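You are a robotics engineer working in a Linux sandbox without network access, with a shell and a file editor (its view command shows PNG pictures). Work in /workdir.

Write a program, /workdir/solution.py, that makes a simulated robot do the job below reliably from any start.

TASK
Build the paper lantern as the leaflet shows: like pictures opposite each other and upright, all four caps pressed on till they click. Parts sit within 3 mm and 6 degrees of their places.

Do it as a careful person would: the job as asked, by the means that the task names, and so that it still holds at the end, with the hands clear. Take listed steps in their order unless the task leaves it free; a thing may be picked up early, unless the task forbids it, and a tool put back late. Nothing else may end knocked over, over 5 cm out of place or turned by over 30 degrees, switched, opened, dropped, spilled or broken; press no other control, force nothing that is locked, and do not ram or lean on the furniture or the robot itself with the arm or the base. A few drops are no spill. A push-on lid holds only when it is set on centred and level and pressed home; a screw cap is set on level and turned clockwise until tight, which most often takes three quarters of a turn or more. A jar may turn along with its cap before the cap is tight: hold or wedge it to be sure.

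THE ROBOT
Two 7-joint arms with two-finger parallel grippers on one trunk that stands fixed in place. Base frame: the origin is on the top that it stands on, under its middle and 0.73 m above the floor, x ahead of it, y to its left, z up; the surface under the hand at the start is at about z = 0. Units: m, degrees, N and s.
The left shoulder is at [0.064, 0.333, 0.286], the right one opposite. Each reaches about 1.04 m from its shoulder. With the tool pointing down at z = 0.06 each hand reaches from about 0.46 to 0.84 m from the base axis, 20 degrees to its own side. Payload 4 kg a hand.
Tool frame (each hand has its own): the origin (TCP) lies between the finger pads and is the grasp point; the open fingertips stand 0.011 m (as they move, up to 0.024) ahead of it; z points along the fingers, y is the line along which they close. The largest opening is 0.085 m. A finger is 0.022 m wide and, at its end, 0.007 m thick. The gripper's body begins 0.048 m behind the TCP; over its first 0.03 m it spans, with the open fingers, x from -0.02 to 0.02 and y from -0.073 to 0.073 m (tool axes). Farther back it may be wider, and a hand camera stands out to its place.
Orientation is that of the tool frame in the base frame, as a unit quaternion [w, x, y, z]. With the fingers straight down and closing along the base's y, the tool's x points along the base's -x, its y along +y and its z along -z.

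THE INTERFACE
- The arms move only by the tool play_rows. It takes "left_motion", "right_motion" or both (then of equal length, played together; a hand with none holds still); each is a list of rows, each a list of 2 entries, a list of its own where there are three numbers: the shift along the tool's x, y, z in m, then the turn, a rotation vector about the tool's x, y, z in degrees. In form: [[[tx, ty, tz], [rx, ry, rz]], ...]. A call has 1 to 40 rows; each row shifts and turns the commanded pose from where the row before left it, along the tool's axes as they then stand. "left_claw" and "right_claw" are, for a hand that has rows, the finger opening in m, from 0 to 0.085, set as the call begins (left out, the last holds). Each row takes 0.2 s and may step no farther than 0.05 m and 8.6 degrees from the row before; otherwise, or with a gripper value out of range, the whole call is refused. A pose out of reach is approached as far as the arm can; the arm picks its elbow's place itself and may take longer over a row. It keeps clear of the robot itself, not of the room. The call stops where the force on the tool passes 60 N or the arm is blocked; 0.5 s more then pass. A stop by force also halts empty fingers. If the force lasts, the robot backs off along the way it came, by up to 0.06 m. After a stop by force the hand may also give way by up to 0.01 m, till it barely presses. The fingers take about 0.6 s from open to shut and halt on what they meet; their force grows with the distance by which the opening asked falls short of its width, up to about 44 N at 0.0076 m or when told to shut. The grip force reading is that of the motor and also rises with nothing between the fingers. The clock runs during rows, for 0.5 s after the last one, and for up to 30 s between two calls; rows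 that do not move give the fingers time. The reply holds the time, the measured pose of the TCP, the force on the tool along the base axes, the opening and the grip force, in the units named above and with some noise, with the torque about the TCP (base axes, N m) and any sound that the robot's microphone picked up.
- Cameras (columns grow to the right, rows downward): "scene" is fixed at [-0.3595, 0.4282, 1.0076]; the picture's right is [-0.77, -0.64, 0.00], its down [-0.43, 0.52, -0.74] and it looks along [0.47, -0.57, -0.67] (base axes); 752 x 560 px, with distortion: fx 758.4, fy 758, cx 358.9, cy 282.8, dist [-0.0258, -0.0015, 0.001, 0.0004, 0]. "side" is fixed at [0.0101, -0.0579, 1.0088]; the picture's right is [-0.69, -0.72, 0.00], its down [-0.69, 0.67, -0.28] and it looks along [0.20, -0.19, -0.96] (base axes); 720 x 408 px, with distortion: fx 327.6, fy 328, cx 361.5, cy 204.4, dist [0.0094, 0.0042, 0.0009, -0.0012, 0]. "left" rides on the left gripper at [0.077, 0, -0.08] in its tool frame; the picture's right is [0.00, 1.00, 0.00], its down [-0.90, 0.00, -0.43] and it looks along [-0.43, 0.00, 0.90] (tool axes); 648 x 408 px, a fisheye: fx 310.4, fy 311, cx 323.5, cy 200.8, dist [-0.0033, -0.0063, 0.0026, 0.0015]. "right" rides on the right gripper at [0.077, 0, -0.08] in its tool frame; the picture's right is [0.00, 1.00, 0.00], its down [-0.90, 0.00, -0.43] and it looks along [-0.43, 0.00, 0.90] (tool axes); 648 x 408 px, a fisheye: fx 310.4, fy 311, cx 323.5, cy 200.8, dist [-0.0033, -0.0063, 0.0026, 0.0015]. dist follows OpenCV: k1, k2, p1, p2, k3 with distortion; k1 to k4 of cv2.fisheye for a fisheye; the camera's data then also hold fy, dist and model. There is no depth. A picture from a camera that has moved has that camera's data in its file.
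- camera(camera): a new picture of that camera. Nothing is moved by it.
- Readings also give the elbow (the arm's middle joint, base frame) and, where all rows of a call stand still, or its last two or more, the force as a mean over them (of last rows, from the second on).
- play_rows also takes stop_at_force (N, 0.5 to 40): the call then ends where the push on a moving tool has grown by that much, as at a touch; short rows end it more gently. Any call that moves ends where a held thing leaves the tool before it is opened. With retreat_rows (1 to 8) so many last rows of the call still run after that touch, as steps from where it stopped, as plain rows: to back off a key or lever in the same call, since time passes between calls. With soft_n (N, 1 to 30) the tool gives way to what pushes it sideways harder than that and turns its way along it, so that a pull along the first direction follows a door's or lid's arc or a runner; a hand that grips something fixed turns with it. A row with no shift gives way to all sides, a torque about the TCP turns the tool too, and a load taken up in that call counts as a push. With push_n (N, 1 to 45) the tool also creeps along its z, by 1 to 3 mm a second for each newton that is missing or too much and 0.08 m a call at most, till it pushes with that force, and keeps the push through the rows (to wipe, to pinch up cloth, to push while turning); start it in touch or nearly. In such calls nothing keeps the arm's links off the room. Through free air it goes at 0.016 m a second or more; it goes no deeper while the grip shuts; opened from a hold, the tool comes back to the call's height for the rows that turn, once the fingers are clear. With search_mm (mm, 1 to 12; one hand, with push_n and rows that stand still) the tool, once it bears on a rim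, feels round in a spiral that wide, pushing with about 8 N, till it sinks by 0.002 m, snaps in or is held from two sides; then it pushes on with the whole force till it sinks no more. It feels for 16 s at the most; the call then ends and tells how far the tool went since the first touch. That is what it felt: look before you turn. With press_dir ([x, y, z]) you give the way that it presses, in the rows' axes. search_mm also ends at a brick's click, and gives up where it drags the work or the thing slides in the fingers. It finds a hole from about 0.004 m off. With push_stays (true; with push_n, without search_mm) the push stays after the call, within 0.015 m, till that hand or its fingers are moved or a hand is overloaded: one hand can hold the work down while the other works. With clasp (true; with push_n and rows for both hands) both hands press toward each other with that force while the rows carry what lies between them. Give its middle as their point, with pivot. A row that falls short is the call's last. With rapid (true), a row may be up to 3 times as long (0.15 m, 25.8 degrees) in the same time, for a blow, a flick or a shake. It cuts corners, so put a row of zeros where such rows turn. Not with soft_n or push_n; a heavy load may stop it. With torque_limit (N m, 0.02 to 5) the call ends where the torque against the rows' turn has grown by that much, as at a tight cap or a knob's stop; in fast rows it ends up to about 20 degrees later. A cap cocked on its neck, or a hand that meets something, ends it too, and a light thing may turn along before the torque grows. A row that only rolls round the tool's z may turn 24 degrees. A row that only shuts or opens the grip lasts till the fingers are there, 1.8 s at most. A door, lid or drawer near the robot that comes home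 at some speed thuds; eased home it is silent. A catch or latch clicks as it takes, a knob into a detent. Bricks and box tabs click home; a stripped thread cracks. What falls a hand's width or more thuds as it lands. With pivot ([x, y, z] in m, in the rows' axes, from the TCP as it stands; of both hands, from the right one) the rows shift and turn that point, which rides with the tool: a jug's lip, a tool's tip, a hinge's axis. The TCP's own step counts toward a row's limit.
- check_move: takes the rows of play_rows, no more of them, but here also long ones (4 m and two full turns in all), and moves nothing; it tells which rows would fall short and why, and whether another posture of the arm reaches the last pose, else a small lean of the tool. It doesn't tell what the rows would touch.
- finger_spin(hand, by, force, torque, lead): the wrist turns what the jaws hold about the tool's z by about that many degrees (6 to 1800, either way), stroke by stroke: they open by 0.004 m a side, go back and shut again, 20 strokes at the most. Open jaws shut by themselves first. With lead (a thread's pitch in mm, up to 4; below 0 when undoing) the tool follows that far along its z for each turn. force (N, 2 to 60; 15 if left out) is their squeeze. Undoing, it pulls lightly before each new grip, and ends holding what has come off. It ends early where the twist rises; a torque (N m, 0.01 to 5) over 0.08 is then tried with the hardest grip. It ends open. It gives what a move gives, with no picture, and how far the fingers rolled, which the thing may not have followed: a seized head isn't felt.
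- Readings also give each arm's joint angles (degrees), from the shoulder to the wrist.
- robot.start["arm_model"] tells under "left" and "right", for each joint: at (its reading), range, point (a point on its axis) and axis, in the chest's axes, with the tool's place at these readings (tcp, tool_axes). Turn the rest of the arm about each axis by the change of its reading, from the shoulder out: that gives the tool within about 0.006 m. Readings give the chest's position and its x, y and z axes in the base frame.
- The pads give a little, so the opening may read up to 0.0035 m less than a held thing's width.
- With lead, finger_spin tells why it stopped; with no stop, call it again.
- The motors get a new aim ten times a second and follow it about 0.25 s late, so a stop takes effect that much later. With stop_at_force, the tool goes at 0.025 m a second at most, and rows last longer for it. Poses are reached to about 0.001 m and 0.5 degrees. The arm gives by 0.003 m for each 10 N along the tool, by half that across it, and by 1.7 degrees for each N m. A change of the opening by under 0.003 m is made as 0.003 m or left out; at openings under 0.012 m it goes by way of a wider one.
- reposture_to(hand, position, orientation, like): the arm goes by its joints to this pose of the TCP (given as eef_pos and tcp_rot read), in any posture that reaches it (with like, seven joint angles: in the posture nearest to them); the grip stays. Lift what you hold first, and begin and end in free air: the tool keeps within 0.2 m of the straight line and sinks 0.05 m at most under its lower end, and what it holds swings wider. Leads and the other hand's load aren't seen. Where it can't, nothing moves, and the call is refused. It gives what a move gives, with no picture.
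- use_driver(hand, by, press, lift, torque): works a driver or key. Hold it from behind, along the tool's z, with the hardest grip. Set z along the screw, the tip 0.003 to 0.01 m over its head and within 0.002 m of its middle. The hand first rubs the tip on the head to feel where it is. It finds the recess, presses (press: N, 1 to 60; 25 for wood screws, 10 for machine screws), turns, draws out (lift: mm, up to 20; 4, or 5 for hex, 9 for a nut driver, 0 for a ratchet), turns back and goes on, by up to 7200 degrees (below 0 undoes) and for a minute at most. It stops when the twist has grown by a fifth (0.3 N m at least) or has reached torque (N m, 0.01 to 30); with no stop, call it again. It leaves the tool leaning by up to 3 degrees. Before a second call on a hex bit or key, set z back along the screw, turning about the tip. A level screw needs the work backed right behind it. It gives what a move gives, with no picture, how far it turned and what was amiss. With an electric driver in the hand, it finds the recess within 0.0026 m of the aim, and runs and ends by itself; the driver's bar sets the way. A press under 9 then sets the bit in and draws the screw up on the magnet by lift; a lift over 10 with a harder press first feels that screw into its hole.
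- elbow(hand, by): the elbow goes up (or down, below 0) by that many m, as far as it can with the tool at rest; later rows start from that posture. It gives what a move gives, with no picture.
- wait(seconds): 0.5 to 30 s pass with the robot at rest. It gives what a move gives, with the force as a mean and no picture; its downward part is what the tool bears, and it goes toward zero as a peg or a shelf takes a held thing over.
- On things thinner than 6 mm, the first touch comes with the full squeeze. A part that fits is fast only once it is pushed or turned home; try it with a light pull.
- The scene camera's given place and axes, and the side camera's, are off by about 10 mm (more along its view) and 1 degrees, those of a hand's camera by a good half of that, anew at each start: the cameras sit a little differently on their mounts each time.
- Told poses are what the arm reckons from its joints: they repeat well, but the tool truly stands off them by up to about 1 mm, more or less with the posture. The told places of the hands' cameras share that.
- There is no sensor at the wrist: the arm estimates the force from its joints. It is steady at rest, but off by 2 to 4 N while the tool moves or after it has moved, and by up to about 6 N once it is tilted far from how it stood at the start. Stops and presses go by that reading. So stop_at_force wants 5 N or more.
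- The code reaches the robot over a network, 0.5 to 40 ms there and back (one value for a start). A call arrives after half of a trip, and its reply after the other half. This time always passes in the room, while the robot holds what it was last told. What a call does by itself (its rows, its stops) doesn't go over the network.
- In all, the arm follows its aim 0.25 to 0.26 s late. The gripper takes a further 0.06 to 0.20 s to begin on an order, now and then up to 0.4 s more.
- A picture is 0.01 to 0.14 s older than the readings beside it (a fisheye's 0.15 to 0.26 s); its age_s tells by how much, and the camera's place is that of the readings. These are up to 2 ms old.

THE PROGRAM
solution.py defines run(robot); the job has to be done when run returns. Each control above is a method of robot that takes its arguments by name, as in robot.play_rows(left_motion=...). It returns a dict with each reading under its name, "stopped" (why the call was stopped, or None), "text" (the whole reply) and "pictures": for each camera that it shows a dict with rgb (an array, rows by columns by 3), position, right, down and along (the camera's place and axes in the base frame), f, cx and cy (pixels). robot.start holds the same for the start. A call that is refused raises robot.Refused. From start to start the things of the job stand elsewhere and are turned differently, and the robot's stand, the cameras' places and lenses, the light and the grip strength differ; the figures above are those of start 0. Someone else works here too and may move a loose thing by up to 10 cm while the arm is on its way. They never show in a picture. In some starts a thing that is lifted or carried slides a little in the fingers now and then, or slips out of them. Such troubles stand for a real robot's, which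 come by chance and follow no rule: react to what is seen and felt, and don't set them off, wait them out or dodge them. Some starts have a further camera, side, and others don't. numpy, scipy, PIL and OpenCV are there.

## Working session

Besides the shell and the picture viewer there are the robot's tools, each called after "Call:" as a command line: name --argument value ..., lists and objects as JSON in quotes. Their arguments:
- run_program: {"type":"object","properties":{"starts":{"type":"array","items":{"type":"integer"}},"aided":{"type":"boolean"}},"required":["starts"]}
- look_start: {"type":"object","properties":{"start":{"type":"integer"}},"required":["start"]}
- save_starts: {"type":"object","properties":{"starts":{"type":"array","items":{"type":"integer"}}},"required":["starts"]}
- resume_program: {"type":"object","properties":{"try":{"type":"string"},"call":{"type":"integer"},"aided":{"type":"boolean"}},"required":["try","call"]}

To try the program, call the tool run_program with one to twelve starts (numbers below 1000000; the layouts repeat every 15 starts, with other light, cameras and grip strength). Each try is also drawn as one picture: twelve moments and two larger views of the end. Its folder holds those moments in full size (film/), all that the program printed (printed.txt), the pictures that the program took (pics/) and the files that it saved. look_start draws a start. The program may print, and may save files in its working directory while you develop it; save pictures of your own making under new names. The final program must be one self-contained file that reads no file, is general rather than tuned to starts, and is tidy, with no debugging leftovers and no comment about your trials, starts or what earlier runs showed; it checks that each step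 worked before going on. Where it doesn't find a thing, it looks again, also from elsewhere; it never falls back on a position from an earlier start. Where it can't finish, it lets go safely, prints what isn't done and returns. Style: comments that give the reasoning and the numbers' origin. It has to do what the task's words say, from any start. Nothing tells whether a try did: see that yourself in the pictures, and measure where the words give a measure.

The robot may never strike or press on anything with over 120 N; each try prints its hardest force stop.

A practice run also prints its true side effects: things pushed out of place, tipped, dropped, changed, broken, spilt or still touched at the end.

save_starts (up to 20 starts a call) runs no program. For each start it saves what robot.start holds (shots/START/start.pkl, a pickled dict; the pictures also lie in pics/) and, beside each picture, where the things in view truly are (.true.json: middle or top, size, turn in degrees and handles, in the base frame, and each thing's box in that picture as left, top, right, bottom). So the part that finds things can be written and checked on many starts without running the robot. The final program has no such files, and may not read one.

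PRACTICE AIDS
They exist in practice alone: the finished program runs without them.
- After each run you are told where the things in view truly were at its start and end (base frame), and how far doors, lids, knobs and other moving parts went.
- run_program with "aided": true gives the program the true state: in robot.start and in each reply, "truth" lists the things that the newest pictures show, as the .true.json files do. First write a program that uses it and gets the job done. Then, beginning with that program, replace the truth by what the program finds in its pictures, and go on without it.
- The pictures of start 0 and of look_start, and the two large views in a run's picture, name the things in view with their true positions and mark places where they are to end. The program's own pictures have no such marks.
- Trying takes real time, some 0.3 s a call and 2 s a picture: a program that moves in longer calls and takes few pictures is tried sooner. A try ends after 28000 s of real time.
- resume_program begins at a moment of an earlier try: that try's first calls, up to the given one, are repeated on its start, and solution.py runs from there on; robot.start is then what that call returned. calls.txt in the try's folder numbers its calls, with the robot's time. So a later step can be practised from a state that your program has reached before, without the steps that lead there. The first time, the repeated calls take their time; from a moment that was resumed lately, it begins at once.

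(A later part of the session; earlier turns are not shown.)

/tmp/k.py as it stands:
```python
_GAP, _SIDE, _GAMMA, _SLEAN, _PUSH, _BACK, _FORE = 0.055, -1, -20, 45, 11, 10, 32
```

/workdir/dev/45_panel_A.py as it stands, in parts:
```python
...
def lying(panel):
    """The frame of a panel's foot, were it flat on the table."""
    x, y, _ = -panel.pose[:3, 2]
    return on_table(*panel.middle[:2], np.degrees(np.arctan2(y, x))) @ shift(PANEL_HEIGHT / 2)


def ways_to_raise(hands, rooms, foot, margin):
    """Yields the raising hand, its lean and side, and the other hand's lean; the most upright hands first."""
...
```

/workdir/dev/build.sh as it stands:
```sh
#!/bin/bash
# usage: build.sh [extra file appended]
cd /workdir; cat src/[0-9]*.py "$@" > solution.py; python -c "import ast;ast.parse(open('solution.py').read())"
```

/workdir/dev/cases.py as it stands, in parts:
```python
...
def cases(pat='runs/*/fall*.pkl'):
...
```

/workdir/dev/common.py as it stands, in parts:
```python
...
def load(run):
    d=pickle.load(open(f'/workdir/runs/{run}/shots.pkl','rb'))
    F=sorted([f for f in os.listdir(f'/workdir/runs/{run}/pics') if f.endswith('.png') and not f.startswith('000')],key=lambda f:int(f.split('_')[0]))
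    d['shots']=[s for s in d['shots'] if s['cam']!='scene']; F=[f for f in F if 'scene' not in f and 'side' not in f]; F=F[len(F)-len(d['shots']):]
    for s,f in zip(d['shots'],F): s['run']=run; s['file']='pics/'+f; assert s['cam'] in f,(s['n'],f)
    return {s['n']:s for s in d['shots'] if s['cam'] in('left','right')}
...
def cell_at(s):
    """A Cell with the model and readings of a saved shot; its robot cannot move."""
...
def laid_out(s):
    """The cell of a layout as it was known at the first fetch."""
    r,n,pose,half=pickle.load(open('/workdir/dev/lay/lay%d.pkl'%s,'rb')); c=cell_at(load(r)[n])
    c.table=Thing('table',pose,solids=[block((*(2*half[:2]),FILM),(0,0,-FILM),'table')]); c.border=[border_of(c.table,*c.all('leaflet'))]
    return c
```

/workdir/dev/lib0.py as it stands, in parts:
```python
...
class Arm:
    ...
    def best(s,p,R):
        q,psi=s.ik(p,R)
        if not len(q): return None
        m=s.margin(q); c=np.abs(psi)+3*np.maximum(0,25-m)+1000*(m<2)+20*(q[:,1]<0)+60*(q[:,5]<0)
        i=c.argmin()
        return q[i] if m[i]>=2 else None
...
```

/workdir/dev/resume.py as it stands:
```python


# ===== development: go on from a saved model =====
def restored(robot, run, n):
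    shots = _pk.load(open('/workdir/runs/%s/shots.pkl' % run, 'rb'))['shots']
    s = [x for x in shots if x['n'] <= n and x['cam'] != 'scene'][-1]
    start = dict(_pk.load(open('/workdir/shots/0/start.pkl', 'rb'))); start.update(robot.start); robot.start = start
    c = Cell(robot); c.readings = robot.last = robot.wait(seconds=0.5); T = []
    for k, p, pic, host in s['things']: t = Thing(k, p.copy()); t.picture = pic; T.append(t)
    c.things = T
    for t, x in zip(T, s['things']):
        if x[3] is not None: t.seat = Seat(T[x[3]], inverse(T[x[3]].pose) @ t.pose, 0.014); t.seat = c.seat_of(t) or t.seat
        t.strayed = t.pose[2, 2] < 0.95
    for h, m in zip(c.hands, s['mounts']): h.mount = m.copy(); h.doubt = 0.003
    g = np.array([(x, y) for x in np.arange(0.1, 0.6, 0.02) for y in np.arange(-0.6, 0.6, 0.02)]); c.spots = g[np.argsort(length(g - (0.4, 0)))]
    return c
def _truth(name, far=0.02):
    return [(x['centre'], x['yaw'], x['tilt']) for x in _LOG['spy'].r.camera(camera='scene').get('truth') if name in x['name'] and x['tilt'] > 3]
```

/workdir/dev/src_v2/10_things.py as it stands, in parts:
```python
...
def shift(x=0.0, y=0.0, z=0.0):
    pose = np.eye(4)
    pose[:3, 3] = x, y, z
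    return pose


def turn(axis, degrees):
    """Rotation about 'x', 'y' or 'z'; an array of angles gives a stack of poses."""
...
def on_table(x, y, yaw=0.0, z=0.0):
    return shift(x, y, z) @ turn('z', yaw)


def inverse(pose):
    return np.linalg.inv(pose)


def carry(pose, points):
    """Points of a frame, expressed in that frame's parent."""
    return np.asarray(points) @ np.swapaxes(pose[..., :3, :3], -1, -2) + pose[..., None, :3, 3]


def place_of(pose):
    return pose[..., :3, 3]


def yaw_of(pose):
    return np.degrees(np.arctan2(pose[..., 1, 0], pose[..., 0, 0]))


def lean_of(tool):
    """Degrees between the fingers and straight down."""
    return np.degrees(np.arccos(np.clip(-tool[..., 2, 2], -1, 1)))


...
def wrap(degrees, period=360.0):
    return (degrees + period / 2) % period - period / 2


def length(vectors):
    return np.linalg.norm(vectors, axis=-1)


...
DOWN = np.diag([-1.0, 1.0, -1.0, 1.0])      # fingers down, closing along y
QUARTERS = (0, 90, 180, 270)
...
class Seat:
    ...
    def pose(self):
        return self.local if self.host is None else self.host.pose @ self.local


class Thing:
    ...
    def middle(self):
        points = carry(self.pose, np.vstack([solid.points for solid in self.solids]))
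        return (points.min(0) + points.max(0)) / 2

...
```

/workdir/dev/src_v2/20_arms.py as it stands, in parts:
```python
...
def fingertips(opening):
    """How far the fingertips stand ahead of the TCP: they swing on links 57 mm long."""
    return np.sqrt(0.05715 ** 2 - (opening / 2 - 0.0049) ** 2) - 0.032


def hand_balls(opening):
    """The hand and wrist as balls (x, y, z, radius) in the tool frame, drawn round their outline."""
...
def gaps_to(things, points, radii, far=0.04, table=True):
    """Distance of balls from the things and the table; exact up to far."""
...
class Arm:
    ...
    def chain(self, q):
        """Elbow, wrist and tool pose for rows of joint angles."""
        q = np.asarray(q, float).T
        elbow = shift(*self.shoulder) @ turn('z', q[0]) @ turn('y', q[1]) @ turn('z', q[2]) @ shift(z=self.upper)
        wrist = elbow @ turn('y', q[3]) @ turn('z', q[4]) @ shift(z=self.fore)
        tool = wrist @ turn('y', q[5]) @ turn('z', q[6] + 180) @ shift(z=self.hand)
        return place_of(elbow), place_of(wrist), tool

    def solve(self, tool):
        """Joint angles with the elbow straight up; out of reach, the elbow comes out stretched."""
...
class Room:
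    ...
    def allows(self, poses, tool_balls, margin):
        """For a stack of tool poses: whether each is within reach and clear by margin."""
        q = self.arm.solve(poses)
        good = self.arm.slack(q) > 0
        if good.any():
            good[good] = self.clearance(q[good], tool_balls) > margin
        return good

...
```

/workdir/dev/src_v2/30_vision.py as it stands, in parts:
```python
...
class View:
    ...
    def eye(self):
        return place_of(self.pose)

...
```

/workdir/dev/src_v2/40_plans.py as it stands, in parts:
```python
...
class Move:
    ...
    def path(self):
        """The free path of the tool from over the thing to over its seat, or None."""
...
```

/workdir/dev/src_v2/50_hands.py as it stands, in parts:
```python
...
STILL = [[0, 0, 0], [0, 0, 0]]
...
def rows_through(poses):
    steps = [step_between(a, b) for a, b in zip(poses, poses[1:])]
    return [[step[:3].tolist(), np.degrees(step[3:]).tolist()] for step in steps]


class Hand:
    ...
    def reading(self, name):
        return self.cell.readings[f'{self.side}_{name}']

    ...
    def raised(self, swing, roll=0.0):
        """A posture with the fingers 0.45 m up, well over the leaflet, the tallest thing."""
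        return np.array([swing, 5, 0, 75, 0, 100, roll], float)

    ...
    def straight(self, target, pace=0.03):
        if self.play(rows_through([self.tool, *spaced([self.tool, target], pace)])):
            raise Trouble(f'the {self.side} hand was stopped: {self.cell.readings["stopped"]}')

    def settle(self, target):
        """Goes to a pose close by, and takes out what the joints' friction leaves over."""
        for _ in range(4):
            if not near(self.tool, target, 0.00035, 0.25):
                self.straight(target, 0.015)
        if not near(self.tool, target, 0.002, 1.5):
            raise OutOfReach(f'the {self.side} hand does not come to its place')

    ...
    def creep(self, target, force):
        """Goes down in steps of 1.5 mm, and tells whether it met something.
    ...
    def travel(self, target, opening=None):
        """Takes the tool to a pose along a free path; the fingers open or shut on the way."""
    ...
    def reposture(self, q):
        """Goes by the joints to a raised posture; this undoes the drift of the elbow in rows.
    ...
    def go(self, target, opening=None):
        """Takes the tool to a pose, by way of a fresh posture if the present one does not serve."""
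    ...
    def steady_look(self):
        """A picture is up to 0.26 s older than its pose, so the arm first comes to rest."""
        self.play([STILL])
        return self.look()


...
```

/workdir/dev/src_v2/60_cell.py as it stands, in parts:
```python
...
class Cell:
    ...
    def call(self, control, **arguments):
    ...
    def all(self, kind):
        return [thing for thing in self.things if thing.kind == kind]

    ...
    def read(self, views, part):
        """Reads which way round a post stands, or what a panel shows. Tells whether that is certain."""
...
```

```bash
cd /workdir && cut -c1-200 runs/058_start0/printed.txt | grep -v "^END\|^ *$"
```

```text
  [5] t=245.9 elbow  ['left hand out of reach, approached as far as the arm can: row 1'] [0.4858, 0.2847, 0.0688] F [0.0, -1.1, 1.3] 0.068 0.1
down [487.9 283.2  17. ] [0.5, -0.3, 4.8] 0.068 0.8 [([0.45, 0.231, 0.003], -179.0, 90)]
up a bit [487.6 283.3  19.7] [0.1, 0.0, -0.9] 0.068 0.0 [([0.45, 0.231, 0.003], -179.0, 90)]
shut [487.7 283.3  20.1] [0.9, -0.8, 0.8] 0.056 0.5 [([0.448, 0.229, 0.003], -179.0, 90)]
later [487.7 283.3  20.1] [0.9, -0.8, 0.9] 0.056 0.0 [([0.448, 0.229, 0.003], -179.0, 90)]
lifted [487.8 282.9  38.8] [0.5, 1.1, -0.9] 0.056 0.1 [([0.447, 0.228, 0.003], -179.0, 90)]
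later [487.5 282.9  38.4] [0.5, 1.1, -0.9] 0.056 0.1 [([0.447, 0.228, 0.003], -179.0, 90)]
down [495.5 290.4  22.9] [2.2, -2.0, 5.9] 0.0381 0.2 [([0.447, 0.228, 0.003], -179.0, 90)]
up a bit [495.  290.6  25.6] [-0.6, 0.4, -1.0] 0.0381 0.1 [([0.447, 0.228, 0.003], -179.0, 90)]
shut [495.4 290.1  24.7] [0.2, -0.5, -0.7] 0.0 35.2 [([0.434, 0.212, 0.003], -177.0, 90)]
later [495.4 290.1  24.7] [0.2, -0.5, -0.7] 0.0 35.8 [([0.434, 0.212, 0.003], -177.0, 90)]
lifted [495.6 290.4  45.2] [0.2, -0.3, -0.4] 0.0 35.3 [([0.434, 0.212, 0.003], -177.0, 90)]
later [495.2 289.9  45.4] [0.1, 0.0, -0.5] 0.0 35.1 [([0.434, 0.212, 0.003], -177.0, 90)]
down [467.1 261.5  22.7] [1.7, 0.0, 2.7] 0.058 0.4 [([0.434, 0.212, 0.003], -177.0, 90)]
up a bit [467.1 261.6  25.4] [1.6, 0.5, -1.5] 0.058 0.0 [([0.434, 0.212, 0.003], -177.0, 90)]
shut [467.1 261.6  25.3] [1.7, 0.6, -1.3] 0.0448 0.1 [([0.429, 0.207, 0.003], -176.0, 90)]
later [467.1 261.6  25.3] [1.7, 0.6, -1.2] 0.0448 0.0 [([0.429, 0.207, 0.003], -176.0, 90)]
lifted [467.  261.6  44.6] [1.0, 0.3, -1.3] 0.0448 0.1 [([0.429, 0.207, 0.003], -176.0, 90)]
later [466.9 261.5  44.5] [1.1, 0.2, -1.2] 0.0448 0.2 [([0.429, 0.207, 0.003], -176.0, 90)]
down [471.9 270.9  22.2] [0.2, -0.2, 5.3] 0.058 0.0 [([0.429, 0.207, 0.003], -176.0, 90)]
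up a bit [472.1 271.   24.5] [0.5, -0.5, 2.1] 0.058 0.1 [([0.429, 0.207, 0.003], -176.0, 90)]
shut [472.2 271.1  24.6] [0.5, 0.9, 2.3] 0.0451 0.6 [([0.429, 0.207, 0.003], -176.0, 90)]
later [472.2 271.1  24.6] [0.4, 0.9, 2.4] 0.0451 0.2 [([0.429, 0.207, 0.003], -176.0, 90)]
lifted [471.9 271.2  44.5] [-0.1, -0.6, 0.2] 0.0448 0.1 [([0.429, 0.207, 0.003], -176.0, 90)]
later [472.  271.2  44.5] [-0.1, -0.5, 0.3] 0.0448 0.0 [([0.429, 0.207, 0.003], -176.0, 90)]
real time 67 s, cpu 2 s
```

```bash
cd /workdir && dev/build.sh dev/45_panel_A.py && cat > dev/feas2.py <<'E'
import sys; sys.path.insert(0,'dev')
from bench_slide import *
from cases import *
G=0.03
def scoops(p):
    """tool poses in the panel frame, final grip direction, mismatch"""
    up=np.sign(p.pose[2,1]) or 1; out=[]
    for h in QUARTERS:     # 0: top edge
        half,wide=(0.065,0.052) if h%180==0 else (0.052,0.065)
        for along in np.arange(-0.05,0.051,0.0125):
            if abs(along)>wide-0.006: continue
            for psi in range(-45,46,15):
                for m in (0,12,24,36):
                    for depth in (0.011,0.018):
                        e=shift(z=0.065)@turn('y',h)@shift(along,-up*0.0027,half)@turn('y',psi)@DOWN
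                        # lower corner of the edge is e's origin; tool y along panel y
                        t=e@turn('x',up*m)@shift(0,up*(G/2-0.003-0.011*abs(np.tan(np.radians(psi)))*np.sin(np.radians(m))),depth-fingertips(G))
                        for roll in (0,180): out.append((t@turn('z',roll),abs(wrap(h+psi)),m))
    return out
def scoopable(c,p):
    L=scoops(p); T=p.pose@np.array([x[0] for x in L]); ang=np.array([x[1] for x in L]); m=np.array([x[2] for x in L]); ok=lean_of(T)<80
    T,ang,m=T[ok],ang[ok],m[ok]; balls=hand_balls(G); res=np.zeros(len(T),bool)
    ways=np.stack([T@shift(z=-0.05),T@shift(z=-0.025),T,shift(z=0.05)@T],1)
    own=gaps_to([p],carry(ways[:,:3],balls[:,:3]),balls[:,3]).min((1,2))>0.0005
    for h in c.hands:
        r=h.room([p],planning=True); k=np.flatnonzero(own); k=k[r.allows(ways[k,2],balls,0.001)]
        if len(k): res[k[r.allows(ways[k],balls,0.001).all(1)]]=True
    return ang[res],m[res]
def claspable(c,p):
    up=np.sign(p.pose[2,1]) or 1
    F=p.pose@shift(z=0.065)@turn('x',-90*up)   # z up out of the face
    balls=hand_balls(0); n=0
    rooms=[h.room([p],planning=True) for h in c.hands]
    for h in QUARTERS:
        half=0.052 if h%180==0 else 0.065
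        for off in (0,0.02,-0.02):
            S=[]
            for room,hh,o in zip(rooms,(h,h+180),(off,-off)):
                T=np.array([F@turn('z',hh)@shift(half+0.003,o,-0.0005)@turn('y',out)@turn('x',side)@turn('z',180)@DOWN@shift(0.011,-0.005*np.sign(side),-fingertips(0)) for out in (5,15,30) for side in (0,20,-20,40,-40)])
                ways=np.stack([shift(z=0.002)@T,shift(z=0.05)@T,shift(z=0.1)@T],1)
                T=T[room.allows(ways,balls,0.0).all(1)]
                S.append([room.arm.balls(room.arm.solve(t),balls) for t in T])
            n+=any((length(a[0][:,None]-b[0])-a[1][:,None]-b[1]).min()>0 for a in S[0] for b in S[1])
    return n
def real():
    for run in ('024_start3','026_start61','032_start2000','032_start2001'):
        S=load(run); ns=list(S); c=cell_at(S[ns[-1]]); l=laid_out(int(run.split('start')[1])%15); c.table,c.border=l.table,l.border
        for h in c.hands: h.held=None
        yield run,c,[p for p in c.all('panel') if p.strayed][0]
if __name__=='__main__':
    for name,c,p in itertools.chain(real(),cases()):
        t0=time.time(); a,m=scoopable(c,p)
        rooms=[h.room([p],planning=True) for h in c.hands]
        print(name,'t%.0f z%.0f'%(np.degrees(np.arccos(min(1,abs(p.pose[2,1])))),p.middle[2]*1e3),'scoop',len(a),'top',(a<65).sum(),'foot',(a>115).sum(),'least m',m.min() if len(m) else '-','clasp',claspable(c,p),'raise',any(ways_to_raise(c.hands,rooms,lying(p),0.002)),'%.0fs'%(time.time()-t0),flush=True)
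E
OPENBLAS_NUM_THREADS=1 python dev/feas2.py
```

```text
024_start3 t1 z3 scoop 0 top 0 foot 0 least m - clasp 2 raise False 1s
026_start61 t12 z17 scoop 0 top 0 foot 0 least m - clasp 6 raise False 1s
032_start2000 t19 z20 scoop 12 top 0 foot 9 least m 0 clasp 2 raise False 1s
032_start2001 t0 z3 scoop 0 top 0 foot 0 least m - clasp 7 raise False 0s
start30010 t10 z41 scoop 249 top 149 foot 0 least m 12 clasp 6 raise False 1s
start30011 t10 z19 scoop 0 top 0 foot 0 least m - clasp 6 raise False 1s
start30012 t1 z32 scoop 70 top 0 foot 42 least m 24 clasp 8 raise False 1s
start30013 t6 z9 scoop 0 top 0 foot 0 least m - clasp 0 raise False 0s
start30020 t71 z73 scoop 279 top 97 foot 8 least m 0 clasp 0 raise False 1s
start30021 t1 z4 scoop 0 top 0 foot 0 least m - clasp 1 raise False 0s
start30022 t2 z31 scoop 4 top 0 foot 4 least m 36 clasp 0 raise False 1s
start30030 t0 z3 scoop 0 top 0 foot 0 least m - clasp 6 raise False 0s
start30031 t3 z7 scoop 0 top 0 foot 0 least m - clasp 6 raise False 0s
start30040 t14 z19 scoop 0 top 0 foot 0 least m - clasp 0 raise False 1s
start30041 t0 z3 scoop 0 top 0 foot 0 least m - clasp 12 raise False 0s
start30060 t1 z4 scoop 0 top 0 foot 0 least m - clasp 0 raise False 0s
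start30061 t11 z19 scoop 1 top 1 foot 0 least m 36 clasp 2 raise False 1s
start30070 t90 z52 scoop 349 top 150 foot 0 least m 0 clasp 3 raise False 1s
start30071 t0 z3 scoop 0 top 0 foot 0 least m - clasp 2 raise False 0s
start30072 t0 z3 scoop 0 top 0 foot 0 least m - clasp 1 raise False 0s
start30073 t0 z27 scoop 23 top 0 foot 15 least m 36 clasp 8 raise False 1s
start30074 t1 z9 scoop 0 top 0 foot 0 least m - clasp 3 raise False 0s
```

```bash
cd /workdir && cat > dev/exp14.py <<'E'


def _run(robot):
    cell = restored(robot, '034_start0', 147); L, R = cell.hands
    cell.things = [t for t in cell.things if t.kind != 'panel' or t.host]
    def truth():
        T = robot.r.camera(camera='scene').get('truth')
        return [(x['centre'], x['yaw'], x['tilt']) for x in T if ('panel' in x['name'] and x['centre'][1] > 0.08)]
    def show(what): print(what, *[(np.round(place_of(h.tool) * 1000, 1), h.reading('contact_force')) for h in cell.hands], truth())
    (c, yaw, _), = truth()
    F = on_table(c[0], c[1], wrap(yaw, 90)) @ shift(0, _OFF)      # x across the panel; top toward +y
    def tool(h, out, side, gap):
        return F @ turn('z', h) @ shift(0.052 + gap, 0, 0.0) @ turn('y', out) @ turn('x', side) @ turn('z', 180) @ DOWN @ shift(0.011, -0.005 * np.sign(side), -fingertips(0))
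    balls = hand_balls(0); best = []
    for h in (0, 180):
        for o1, s1, o2, s2 in itertools.product((8, 15, 25), (10, -10, 25, -25), repeat=2):
            T = [tool(h, o1, s1, 0.005), tool(h + 180, o2, s2, 0.005)]
            ok = [hand.room(planning=True).allows(np.array([shift(z=0.003) @ t, shift(z=0.16) @ t]), balls, 0).all() for hand, t in zip(cell.hands, T)]
            if all(ok):
                (a, ra), (b, rb) = [hand.arm.balls(hand.arm.solve(t), balls) for hand, t in zip(cell.hands, T)]
                gap = (length(a[:, None] - b) - ra[:, None] - rb).min()
                if gap > 0.005: best.append((o1 + o2 + abs(s1) + abs(s2), gap, h, o1, s1, o2, s2))
    best.sort(); print(len(best), best[:3]); _, _, h, o1, s1, o2, s2 = best[0]
    T = [tool(h, o1, s1, 0.005), tool(h + 180, o2, s2, 0.005)]
    far = [tool(h, o1, s1, 0.08), tool(h + 180, o2, s2, 0.08)]
    R.go(shift(z=0.08) @ far[1], 0)
    L.reposture(L.raised(20, L.arm.solve(T[0])[6])); L.travel(shift(z=0.08) @ far[0], 0)
    for hand, t in zip(cell.hands, T):
        hand.straight(shift(z=0.03) @ t); hand.settle(shift(z=0.004) @ t); hand.creep(shift(z=-0.008) @ t, 3); sunk = hand.tool[2, 3] - t[2, 3]; print('sunk', sunk)
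        hand.settle(shift(z=sunk + 0.002) @ t)
    show('down')
    def both(motions, **k):
        rows = {hand.side + '_motion': rows_through([hand.tool, *(m @ hand.tool for m in motions)]) for hand in cell.hands}
        r = cell.call('play_rows', **rows, **k)
    both([np.eye(4)] * 10, clasp=True, push_n=_PUSH); show('clasped')
    both([np.eye(4)] * 3); show('still')
    for n in range(6):
        both([shift(z=z) for z in np.linspace(0, 0.025, 6)[1:]] + [shift(z=0.025)] * 2, clasp=True, push_n=_PUSH); show('up')
    L.steady_look(); R.steady_look()
    both([np.eye(4)] * 10); show('still')
E
echo "_OFF, _PUSH = 0.045, 9" > /tmp/k.py; dev/build.sh dev/trace.py dev/resume.py dev/exp14.py /tmp/k.py; cat /tmp/p.sh
```

```text
d=$(ls -d /workdir/runs/* | tail -1); grep -v "^END\|^ *$\|^real" $d/printed.txt | sed 's/array//g; s/  */ /g' | cut -c1-${1:-220}
```

Call:
resume_program --try "034_start0" --call 147 --aided true

```text
start 0: the program ran to its end; ended at 296 s after 55 calls; force stops 0; side effects: none; picture: runs/059_start0/film.png
truly, at the start (base frame, m): lantern base middle [0.272, -0.188, 0.013], turned -66.0 degrees; battery candle middle [0.03, -0.193, 0.036], turned 2.0 degrees; grooved post middle [0.342, -0.397, 0.095], turned -106.0 degrees; grooved post middle [0.329, -0.445, 0.095], turned -16.0 degrees; grooved post middle [0.315, -0.493, 0.095], turned -106.0 degrees; grooved post middle [0.301, -0.541, 0.095], turned 164.0 degrees; toadstool panel middle [0.201, 0.03, 0.071], turned -92.0 degrees; fir panel middle [0.246, 0.029, 0.071], turned -92.0 degrees; toadstool panel middle [0.336, 0.026, 0.071], turned -92.0 degrees; fir panel middle [0.291, 0.027, 0.071], turned -92.0 degrees; crown frame middle [0.061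, -0.575, 0.006], turned -9.0 degrees; post cap middle [0.059, -0.069, 0.011], turned -114.0 degrees; post cap middle [0.028, -0.255, 0.011], turned 112.0 degrees; post cap middle [0.17, -0.352, 0.011], turned 143.0 degrees; post cap middle [0.141, -0.434, 0.011], turned -18.0 degrees; panel rack middle [0.266, 0.028, 0.014], turned -92.0 degrees
truly, at the end (base frame, m): lantern base middle [0.272, -0.188, 0.013], turned -66.0 degrees; battery candle middle [0.03, -0.193, 0.036], turned 2.0 degrees; grooved post middle [0.342, -0.397, 0.095], turned -106.0 degrees; grooved post middle [0.329, -0.445, 0.095], turned -16.0 degrees; grooved post middle [0.315, -0.493, 0.095], turned -106.0 degrees; grooved post middle [0.301, -0.541, 0.095], turned 164.0 degrees; toadstool panel middle [0.202, 0.031, 0.071], turned -92.0 degrees; fir panel middle [0.247, 0.029, 0.071], turned -92.0 degrees; toadstool panel middle [0.337, 0.025, 0.071], turned -92.0 degrees; fir panel middle [0.443, 0.229, 0.003], turned -177.0 degrees; crown frame middle [0.061, -0.575, 0.006], turned -9.0 degrees; post cap middle [0.059, -0.069, 0.011], turned -114.0 degrees; post cap middle [0.028, -0.255, 0.011], turned 112.0 degrees; post cap middle [0.17, -0.352, 0.011], turned 143.0 degrees; post cap middle [0.141, -0.434, 0.011], turned -18.0 degrees; panel rack middle [0.268, 0.028, 0.014], turned -92.0 degrees
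```

```bash
/tmp/p.sh
```

```text
10 [(36, np.float64(0.03620910230211863), 0, 8, 10, 8, -10), (36, np.float64(0.043017552270171115), 0, 8, -10, 8, -10), (51, np.float64(0.020626839676072366), 0, 8, 25, 8, -10)]
 [6] t=250.9 elbow ['right hand out of reach, approached as far as the arm can: row 1'] [0.3061, 0.2726, 0.103] F [1.3, 1.9, 0.4] 0.0 35.3
sunk 0.002249472113828175
sunk 0.001349472113828177
down (([520.5, 277.2, 27.9]), [-0.2, 0.7, -0.1]) (([378.1, 275.4, 27.3]), [1.6, 1.7, 0.4]) [([0.45, 0.231, 0.003], -179.0, 90)]
clasped (([495.8, 277. , 29.8]), [3.4, 0.0, 4.0]) (([403.5, 277. , 30.3]), [-3.2, 0.8, 6.1]) [([0.444, 0.229, 0.003], -177.0, 90)]
still (([495.7, 277. , 29.8]), [3.4, -0.1, 4.0]) (([403.5, 277. , 30.3]), [-3.1, 0.8, 6.1]) [([0.444, 0.229, 0.003], -177.0, 90)]
up (([487.6, 278.4, 53.3]), [8.6, 1.9, -1.1]) (([408.7, 278.5, 53.3]), [-8.0, 0.0, 1.2]) [([0.443, 0.229, 0.003], -177.0, 90)]
up (([487.7, 278.4, 78.4]), [9.0, 1.7, -2.8]) (([409. , 278. , 78.1]), [-8.7, 0.8, 2.2]) [([0.443, 0.229, 0.003], -177.0, 90)]
up (([487.3, 277.7, 103.7]), [8.2, 2.0, -1.7]) (([408.9, 277.6, 103.5]), [-9.1, -0.5, 2.0]) [([0.443, 0.229, 0.003], -177.0, 90)]
up (([486.9, 277.8, 128.4]), [10.5, 2.0, -0.9]) (([408.6, 277.8, 128.2]), [-8.3, -0.6, 2.3]) [([0.443, 0.229, 0.003], -177.0, 90)]
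up (([486.7, 277.9, 153.6]), [8.7, 2.9, -0.8]) (([408.7, 278.4, 153.4]), [-8.7, -2.0, 2.4]) [([0.443, 0.229, 0.003], -177.0, 90)]
up (([486.9, 277.6, 178.4]), [10.1, 3.9, -0.1]) (([408.7, 278.5, 178.5]), [-7.2, -1.9, 0.8]) [([0.443, 0.229, 0.003], -177.0, 90)]
still (([486.9, 277.6, 178.4]), [10.1, 3.9, 0.0]) (([408.7, 278.5, 178.5]), [-7.2, -2.0, 0.8]) [([0.443, 0.229, 0.003], -177.0, 90)]
```

```bash
cd /workdir && python - <<'E'
s=open('dev/exp14.py').read()
s=s.replace("itertools.product((8, 15, 25), (10, -10, 25, -25), repeat=2)","itertools.product((_OUT,), (10, -10, 20, -20, 30, -30), repeat=2)")
s=s.replace("hand.settle(shift(z=sunk + 0.002) @ t)","pass")
s=s.replace("    both([np.eye(4)] * 10, clasp=True, push_n=_PUSH); show('clasped')\n","""    x = F[:3, 0] * (1 if h == 0 else -1)
    for n in range(12):
        cell.call('play_rows', **{hand.side + '_motion': rows_through([hand.tool, shift(*(s * 0.0015 * x)) @ hand.tool]) + [STILL] * 2 for hand, s in zip(cell.hands, (-1, 1))}); show('in')
        if (np.array(L.reading('contact_force')) - R.reading('contact_force')) @ x / 2 > _PUSH: break
""").replace(", clasp=True, push_n=_PUSH); show('up')","); show('up')")
open('dev/exp14.py','w').write(s)
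E
echo "_OFF, _PUSH, _OUT = 0.045, 8, 0" > /tmp/k.py; dev/build.sh dev/trace.py dev/resume.py dev/exp14.py /tmp/k.py
```

```text
(no output)
```

Call:
resume_program --try "034_start0" --call 147 --aided true

```text
start 0: the program ran to its end; ended at 304 s after 71 calls; force stops 0; side effects: andon panel3 is still touched; picture: runs/060_start0/film.png
truly, at the start (base frame, m): lantern base middle [0.272, -0.188, 0.013], turned -66.0 degrees; battery candle middle [0.03, -0.193, 0.036], turned 2.0 degrees; grooved post middle [0.342, -0.397, 0.095], turned -106.0 degrees; grooved post middle [0.329, -0.445, 0.095], turned -16.0 degrees; grooved post middle [0.315, -0.493, 0.095], turned -106.0 degrees; grooved post middle [0.301, -0.541, 0.095], turned 164.0 degrees; toadstool panel middle [0.201, 0.03, 0.071], turned -92.0 degrees; fir panel middle [0.246, 0.029, 0.071], turned -92.0 degrees; toadstool panel middle [0.336, 0.026, 0.071], turned -92.0 degrees; fir panel middle [0.291, 0.027, 0.071], turned -92.0 degrees; crown frame middle [0.061, -0.575, 0.006], turned -9.0 degrees; post cap middle [0.059, -0.069, 0.011], turned -114.0 degrees; post cap middle [0.028, -0.255, 0.011], turned 112.0 degrees; post cap middle [0.17, -0.352, 0.011], turned 143.0 degrees; post cap middle [0.141, -0.434, 0.011], turned -18.0 degrees; panel rack middle [0.266, 0.028, 0.014], turned -92.0 degrees
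truly, at the end (base frame, m): lantern base middle [0.272, -0.188, 0.013], turned -66.0 degrees; battery candle middle [0.03, -0.193, 0.036], turned 2.0 degrees; grooved post middle [0.342, -0.397, 0.095], turned -106.0 degrees; grooved post middle [0.329, -0.445, 0.095], turned -16.0 degrees; grooved post middle [0.315, -0.493, 0.095], turned -106.0 degrees; grooved post middle [0.301, -0.541, 0.095], turned 164.0 degrees; toadstool panel middle [0.202, 0.031, 0.071], turned -92.0 degrees; fir panel middle [0.247, 0.029, 0.071], turned -92.0 degrees; toadstool panel middle [0.337, 0.025, 0.071], turned -92.0 degrees; fir panel middle [0.448, 0.229, 0.148], turned -179.0 degrees; crown frame middle [0.061, -0.575, 0.006], turned -9.0 degrees; post cap middle [0.059, -0.069, 0.011], turned -114.0 degrees; post cap middle [0.028, -0.255, 0.011], turned 112.0 degrees; post cap middle [0.17, -0.352, 0.011], turned 143.0 degrees; post cap middle [0.141, -0.434, 0.011], turned -18.0 degrees; panel rack middle [0.268, 0.028, 0.014], turned -92.0 degrees
```

```bash
/tmp/p.sh
```

```text
11 [(20, np.float64(0.010993898962083908), 0, 0, -10, 0, -10), (30, np.float64(0.025885903656996057), 0, 0, -10, 0, -20), (30, np.float64(0.025885903656996098), 0, 0, -20, 0, -10)]
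 [6] t=250.1 elbow ['right hand out of reach, approached as far as the arm can: row 1'] [0.31, 0.2736, 0.1055] F [1.9, 0.8, 1.1] 0.0 35.4
sunk -0.0009289043458030818
sunk -0.0015289043458030817
down (([517.3, 277.3, 24.5]), [-2.7, 1.2, 7.6]) (([382.2, 274.9, 23.9]), [0.0, -0.6, 4.7]) [([0.45, 0.231, 0.003], -179.0, 90)]
in (([517.2, 277.3, 24.5]), [-0.8, 0.8, 6.8]) (([382.4, 275.6, 23.9]), [-0.5, -0.8, 4.9]) [([0.45, 0.231, 0.003], -179.0, 90)]
in (([517.1, 277.3, 24.5]), [1.2, 0.5, 5.9]) (([383.2, 276.2, 23.8]), [-1.6, 0.5, 4.6]) [([0.45, 0.231, 0.003], -179.0, 90)]
in (([516.4, 277.1, 24.6]), [3.9, -0.4, 5.6]) (([385.2, 276.6, 23.8]), [-1.3, 0.0, 4.6]) [([0.45, 0.231, 0.003], -179.0, 90)]
in (([514.9, 277. , 24.6]), [3.7, 0.2, 5.9]) (([386.8, 276.9, 24. ]), [-1.8, 1.6, 4.1]) [([0.45, 0.231, 0.003], -179.0, 90)]
in (([513.8, 277.2, 24.5]), [3.4, -0.3, 4.4]) (([388. , 276.4, 23.7]), [-2.0, 1.4, 4.5]) [([0.451, 0.23, 0.003], -179.0, 90)]
in (([513.6, 277.2, 24.6]), [6.9, -0.6, 4.2]) (([388.1, 276.4, 23.7]), [-3.1, 0.4, 5.3]) [([0.451, 0.23, 0.003], -179.0, 90)]
in (([513.5, 277.2, 24.7]), [8.0, 0.1, 3.7]) (([388.1, 276.5, 23.7]), [-4.4, 0.3, 5.8]) [([0.451, 0.23, 0.003], -179.0, 90)]
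in (([513.4, 277.2, 24.7]), [9.9, -0.3, 2.7]) (([388.1, 276.5, 23.7]), [-6.0, 0.0, 6.0]) [([0.451, 0.23, 0.003], -179.0, 90)]
in (([512.9, 277. , 24.7]), [12.2, -1.3, 3.2]) (([387.7, 277. , 23.7]), [-9.0, -0.4, 6.7]) [([0.45, 0.231, 0.003], -180.0, 90)]
still (([512.9, 277. , 24.7]), [12.1, -1.2, 3.2]) (([387.7, 277. , 23.7]), [-8.9, -0.4, 6.6]) [([0.45, 0.231, 0.003], -180.0, 90)]
up (([510.8, 276.3, 47.5]), [9.8, -1.4, 0.7]) (([385.8, 277.4, 43.5]), [-8.2, 2.2, 0.1]) [([0.447, 0.23, 0.024], 180.0, 90)]
up (([510.9, 276.6, 72.2]), [9.1, -1.4, 0.6]) (([386.2, 276.5, 68.2]), [-6.5, 2.8, 0.4]) [([0.448, 0.23, 0.049], -179.0, 90)]
up (([511.2, 275.7, 97.3]), [9.2, -1.9, -0.9]) (([385.8, 276.4, 93.8]), [-8.0, 1.6, -0.2]) [([0.448, 0.229, 0.074], -180.0, 90)]
up (([510.9, 275.9, 122.3]), [11.6, -1.8, 0.6]) (([385.9, 276.5, 118.6]), [-7.8, 1.5, -0.7]) [([0.448, 0.23, 0.099], -180.0, 90)]
up (([510.8, 275.8, 147. ]), [9.0, -2.4, 0.7]) (([386. , 276.4, 143.5]), [-7.0, 1.4, 1.2]) [([0.448, 0.229, 0.123], -180.0, 90)]
up (([511.4, 275.2, 171.5]), [9.6, -1.8, -1.3]) (([386.2, 275.4, 168.1]), [-7.7, 1.7, 0.0]) [([0.448, 0.229, 0.148], -179.0, 90)]
still (([511.4, 275.2, 171.5]), [9.6, -1.8, -1.3]) (([386.2, 275.4, 168. ]), [-7.6, 1.7, 0.0]) [([0.448, 0.229, 0.148], -179.0, 90)]
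```

```bash
cd /workdir && python - <<'E'
s=open('dev/exp14.py').read()
s=s[:s.index("    L.steady_look(); R.steady_look()")]
s=s.replace("for n in range(6):\n        both([shift(z=z) for z in np.linspace(0, 0.025, 6)[1:]] + [shift(z=0.025)] * 2)","for n in range(2):\n        both([shift(z=z) for z in np.linspace(0, 0.08, 12)[1:]] + [shift(z=0.08)] * 2)")
s+='''    def twist(angles):
        rows = {}
        for hand, a, t, sd in zip(cell.hands, angles, T, (s1, s2)):
            p = place_of(hand.tool @ shift(-0.011, 0.005 * np.sign(sd) * _Y, fingertips(0) - 0.0025))
            about = on_table(p[0], p[1], yaw_of(F), p[2])
            rows[hand.side + '_motion'] = rows_through([about @ turn('x', b) @ inverse(about) @ hand.tool for b in np.linspace(0, a, 9)]) + [STILL] * 2
        cell.call('play_rows', **rows); show(angles)
    sg = np.sign(s1) * (1 if h == 0 else -1)
    for n in range(4):
        twist((20 * sg, -20 * sg)); twist((-20 * sg, 20 * sg))
    L.steady_look(); R.steady_look()
'''
open('dev/exp14.py','w').write(s)
E
echo "_OFF, _PUSH, _OUT, _Y = 0.045, 7, 0, 0.5" > /tmp/k.py; dev/build.sh dev/trace.py dev/resume.py dev/exp14.py /tmp/k.py
```

```text
(no output)
```

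Call:
resume_program --try "034_start0" --call 147 --aided true

```text
start 0: the program ran to its end; ended at 315 s after 71 calls; force stops 0; side effects: andon panel3 is still touched; picture: runs/061_start0/film.png
truly, at the start (base frame, m): lantern base middle [0.272, -0.188, 0.013], turned -66.0 degrees; battery candle middle [0.03, -0.193, 0.036], turned 2.0 degrees; grooved post middle [0.342, -0.397, 0.095], turned -106.0 degrees; grooved post middle [0.329, -0.445, 0.095], turned -16.0 degrees; grooved post middle [0.315, -0.493, 0.095], turned -106.0 degrees; grooved post middle [0.301, -0.541, 0.095], turned 164.0 degrees; toadstool panel middle [0.201, 0.03, 0.071], turned -92.0 degrees; fir panel middle [0.246, 0.029, 0.071], turned -92.0 degrees; toadstool panel middle [0.336, 0.026, 0.071], turned -92.0 degrees; fir panel middle [0.291, 0.027, 0.071], turned -92.0 degrees; crown frame middle [0.061, -0.575, 0.006], turned -9.0 degrees; post cap middle [0.059, -0.069, 0.011], turned -114.0 degrees; post cap middle [0.028, -0.255, 0.011], turned 112.0 degrees; post cap middle [0.17, -0.352, 0.011], turned 143.0 degrees; post cap middle [0.141, -0.434, 0.011], turned -18.0 degrees; panel rack middle [0.266, 0.028, 0.014], turned -92.0 degrees
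truly, at the end (base frame, m): lantern base middle [0.272, -0.188, 0.013], turned -66.0 degrees; battery candle middle [0.03, -0.193, 0.036], turned 2.0 degrees; grooved post middle [0.342, -0.397, 0.095], turned -106.0 degrees; grooved post middle [0.329, -0.445, 0.095], turned -16.0 degrees; grooved post middle [0.315, -0.493, 0.095], turned -106.0 degrees; grooved post middle [0.301, -0.541, 0.095], turned 164.0 degrees; toadstool panel middle [0.202, 0.031, 0.071], turned -92.0 degrees; fir panel middle [0.247, 0.029, 0.071], turned -92.0 degrees; toadstool panel middle [0.337, 0.025, 0.071], turned -92.0 degrees; fir panel middle [0.449, 0.265, 0.117], turned 177.0 degrees; crown frame middle [0.061, -0.575, 0.006], turned -9.0 degrees; post cap middle [0.059, -0.069, 0.011], turned -114.0 degrees; post cap middle [0.028, -0.255, 0.011], turned 112.0 degrees; post cap middle [0.17, -0.352, 0.011], turned 143.0 degrees; post cap middle [0.141, -0.434, 0.011], turned -18.0 degrees; panel rack middle [0.268, 0.028, 0.014], turned -92.0 degrees
```

```bash
/tmp/p.sh | tail -14
```

```text
in (([512.7, 276.1, 24.3]), [4.8, 0.2, 4.9]) (([386.4, 276.5, 23.9]), [-3.2, 0.7, 3.8]) [([0.45, 0.23, 0.003], -179.0, 90)]
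in (([512.4, 276.1, 24.4]), [6.5, -0.8, 4.9]) (([386.9, 276.6, 23.9]), [-5.1, -1.5, 4.7]) [([0.45, 0.23, 0.003], -179.0, 90)]
in (([512.3, 276.1, 24.5]), [7.8, -1.3, 3.0]) (([387. , 276.8, 23.8]), [-7.0, -1.9, 5.3]) [([0.45, 0.23, 0.003], -179.0, 90)]
still (([512.3, 276.1, 24.5]), [7.7, -1.3, 3.0]) (([387. , 276.9, 23.8]), [-7.0, -1.8, 5.3]) [([0.45, 0.231, 0.003], -179.0, 90)]
up (([511.3, 275.2, 102.9]), [5.5, -1.1, 0.1]) (([386.1, 276.6, 98.7]), [-4.8, 1.9, 0.6]) [([0.448, 0.23, 0.079], -179.0, 90)]
up (([511.4, 275.8, 183. ]), [5.1, -1.8, 0.7]) (([386.2, 276.4, 179.9]), [-5.3, 0.8, 0.0]) [([0.449, 0.23, 0.159], -179.0, 89)]
(np.int64(-20), np.int64(20)) (([511.4, 283.1, 181.7]), [6.0, -2.2, 0.8]) (([386.6, 268.2, 178.2]), [-4.9, 1.1, -0.2]) [([0.449, 0.23, 0.152], -179.0, 80)]
(np.int64(20), np.int64(-20)) (([511.9, 276. , 184.4]), [5.4, 1.0, -0.5]) (([386.7, 276.1, 180.7]), [-3.3, 1.7, 0.0]) [([0.449, 0.235, 0.14], 180.0, 64)]
(np.int64(-20), np.int64(20)) (([511. , 283.7, 181.8]), [5.2, 0.3, 1.2]) (([386.6, 267.5, 177.8]), [-4.1, 1.6, 0.8]) [([0.449, 0.237, 0.134], 180.0, 56)]
(np.int64(20), np.int64(-20)) (([511.6, 275.7, 184.7]), [5.9, -0.8, -0.4]) (([386.3, 275.9, 180.7]), [-3.8, 1.6, -0.2]) [([0.449, 0.246, 0.126], 178.0, 41)]
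(np.int64(-20), np.int64(20)) (([511.2, 284. , 182.3]), [5.6, 0.3, 1.7]) (([386.7, 268.4, 178.9]), [-3.1, 2.0, 0.9]) [([0.449, 0.248, 0.124], 179.0, 39)]
(np.int64(20), np.int64(-20)) (([511.6, 276. , 184.7]), [5.8, 0.0, -0.3]) (([386.6, 275.8, 180.9]), [-3.2, 2.8, 0.4]) [([0.449, 0.262, 0.117], 177.0, 20)]
(np.int64(-20), np.int64(20)) (([511.2, 284. , 182.6]), [4.7, -0.3, -0.3]) (([386.7, 267.9, 179.2]), [-4.0, 2.4, -0.8]) [([0.449, 0.249, 0.122], 180.0, 34)]
(np.int64(20), np.int64(-20)) (([511.9, 275.8, 185.2]), [5.0, -1.4, 1.3]) (([386.6, 275.8, 182. ]), [-3.5, 2.1, -0.4]) [([0.449, 0.265, 0.117], 177.0, 15)]
```

```bash
cd /workdir && wc -l src/*.py && ls dev && ls runs | tail -5 && diff -r src dev/src_v2 && echo same
```

```text
   287 src/10_things.py
   247 src/20_arms.py
   464 src/30_vision.py
   239 src/40_plans.py
   275 src/50_hands.py
   447 src/60_cell.py
   388 src/70_job.py
  2347 total
45_panel_A.py
__pycache__
bench_find.py
bench_land.py
bench_slide.py
bf.sh
bl.sh
build.sh
cam0.py
cases.py
common.py
drop.py
drop4.py
ed.py
exp10.py
exp11.py
exp12.py
exp13.py
exp14.py
exp2.py
exp3.py
exp4.py
exp5.py
exp6.py
exp7.py
exp8.py
exp9.py
exp_full_aided.py
exp_panel.py
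extra_truth
falls.pkl
falls.py
feas.py
feas2.py
judge.py
lay
layouts.py
lib0.py
mont.py
raise0.py
raise1.py
resume.py
slides.py
solution_ctx_start.py
solution_run048.py
src_v1
src_v2
trace.py
057_start3007
058_start0
059_start0
060_start0
061_start0
same
```

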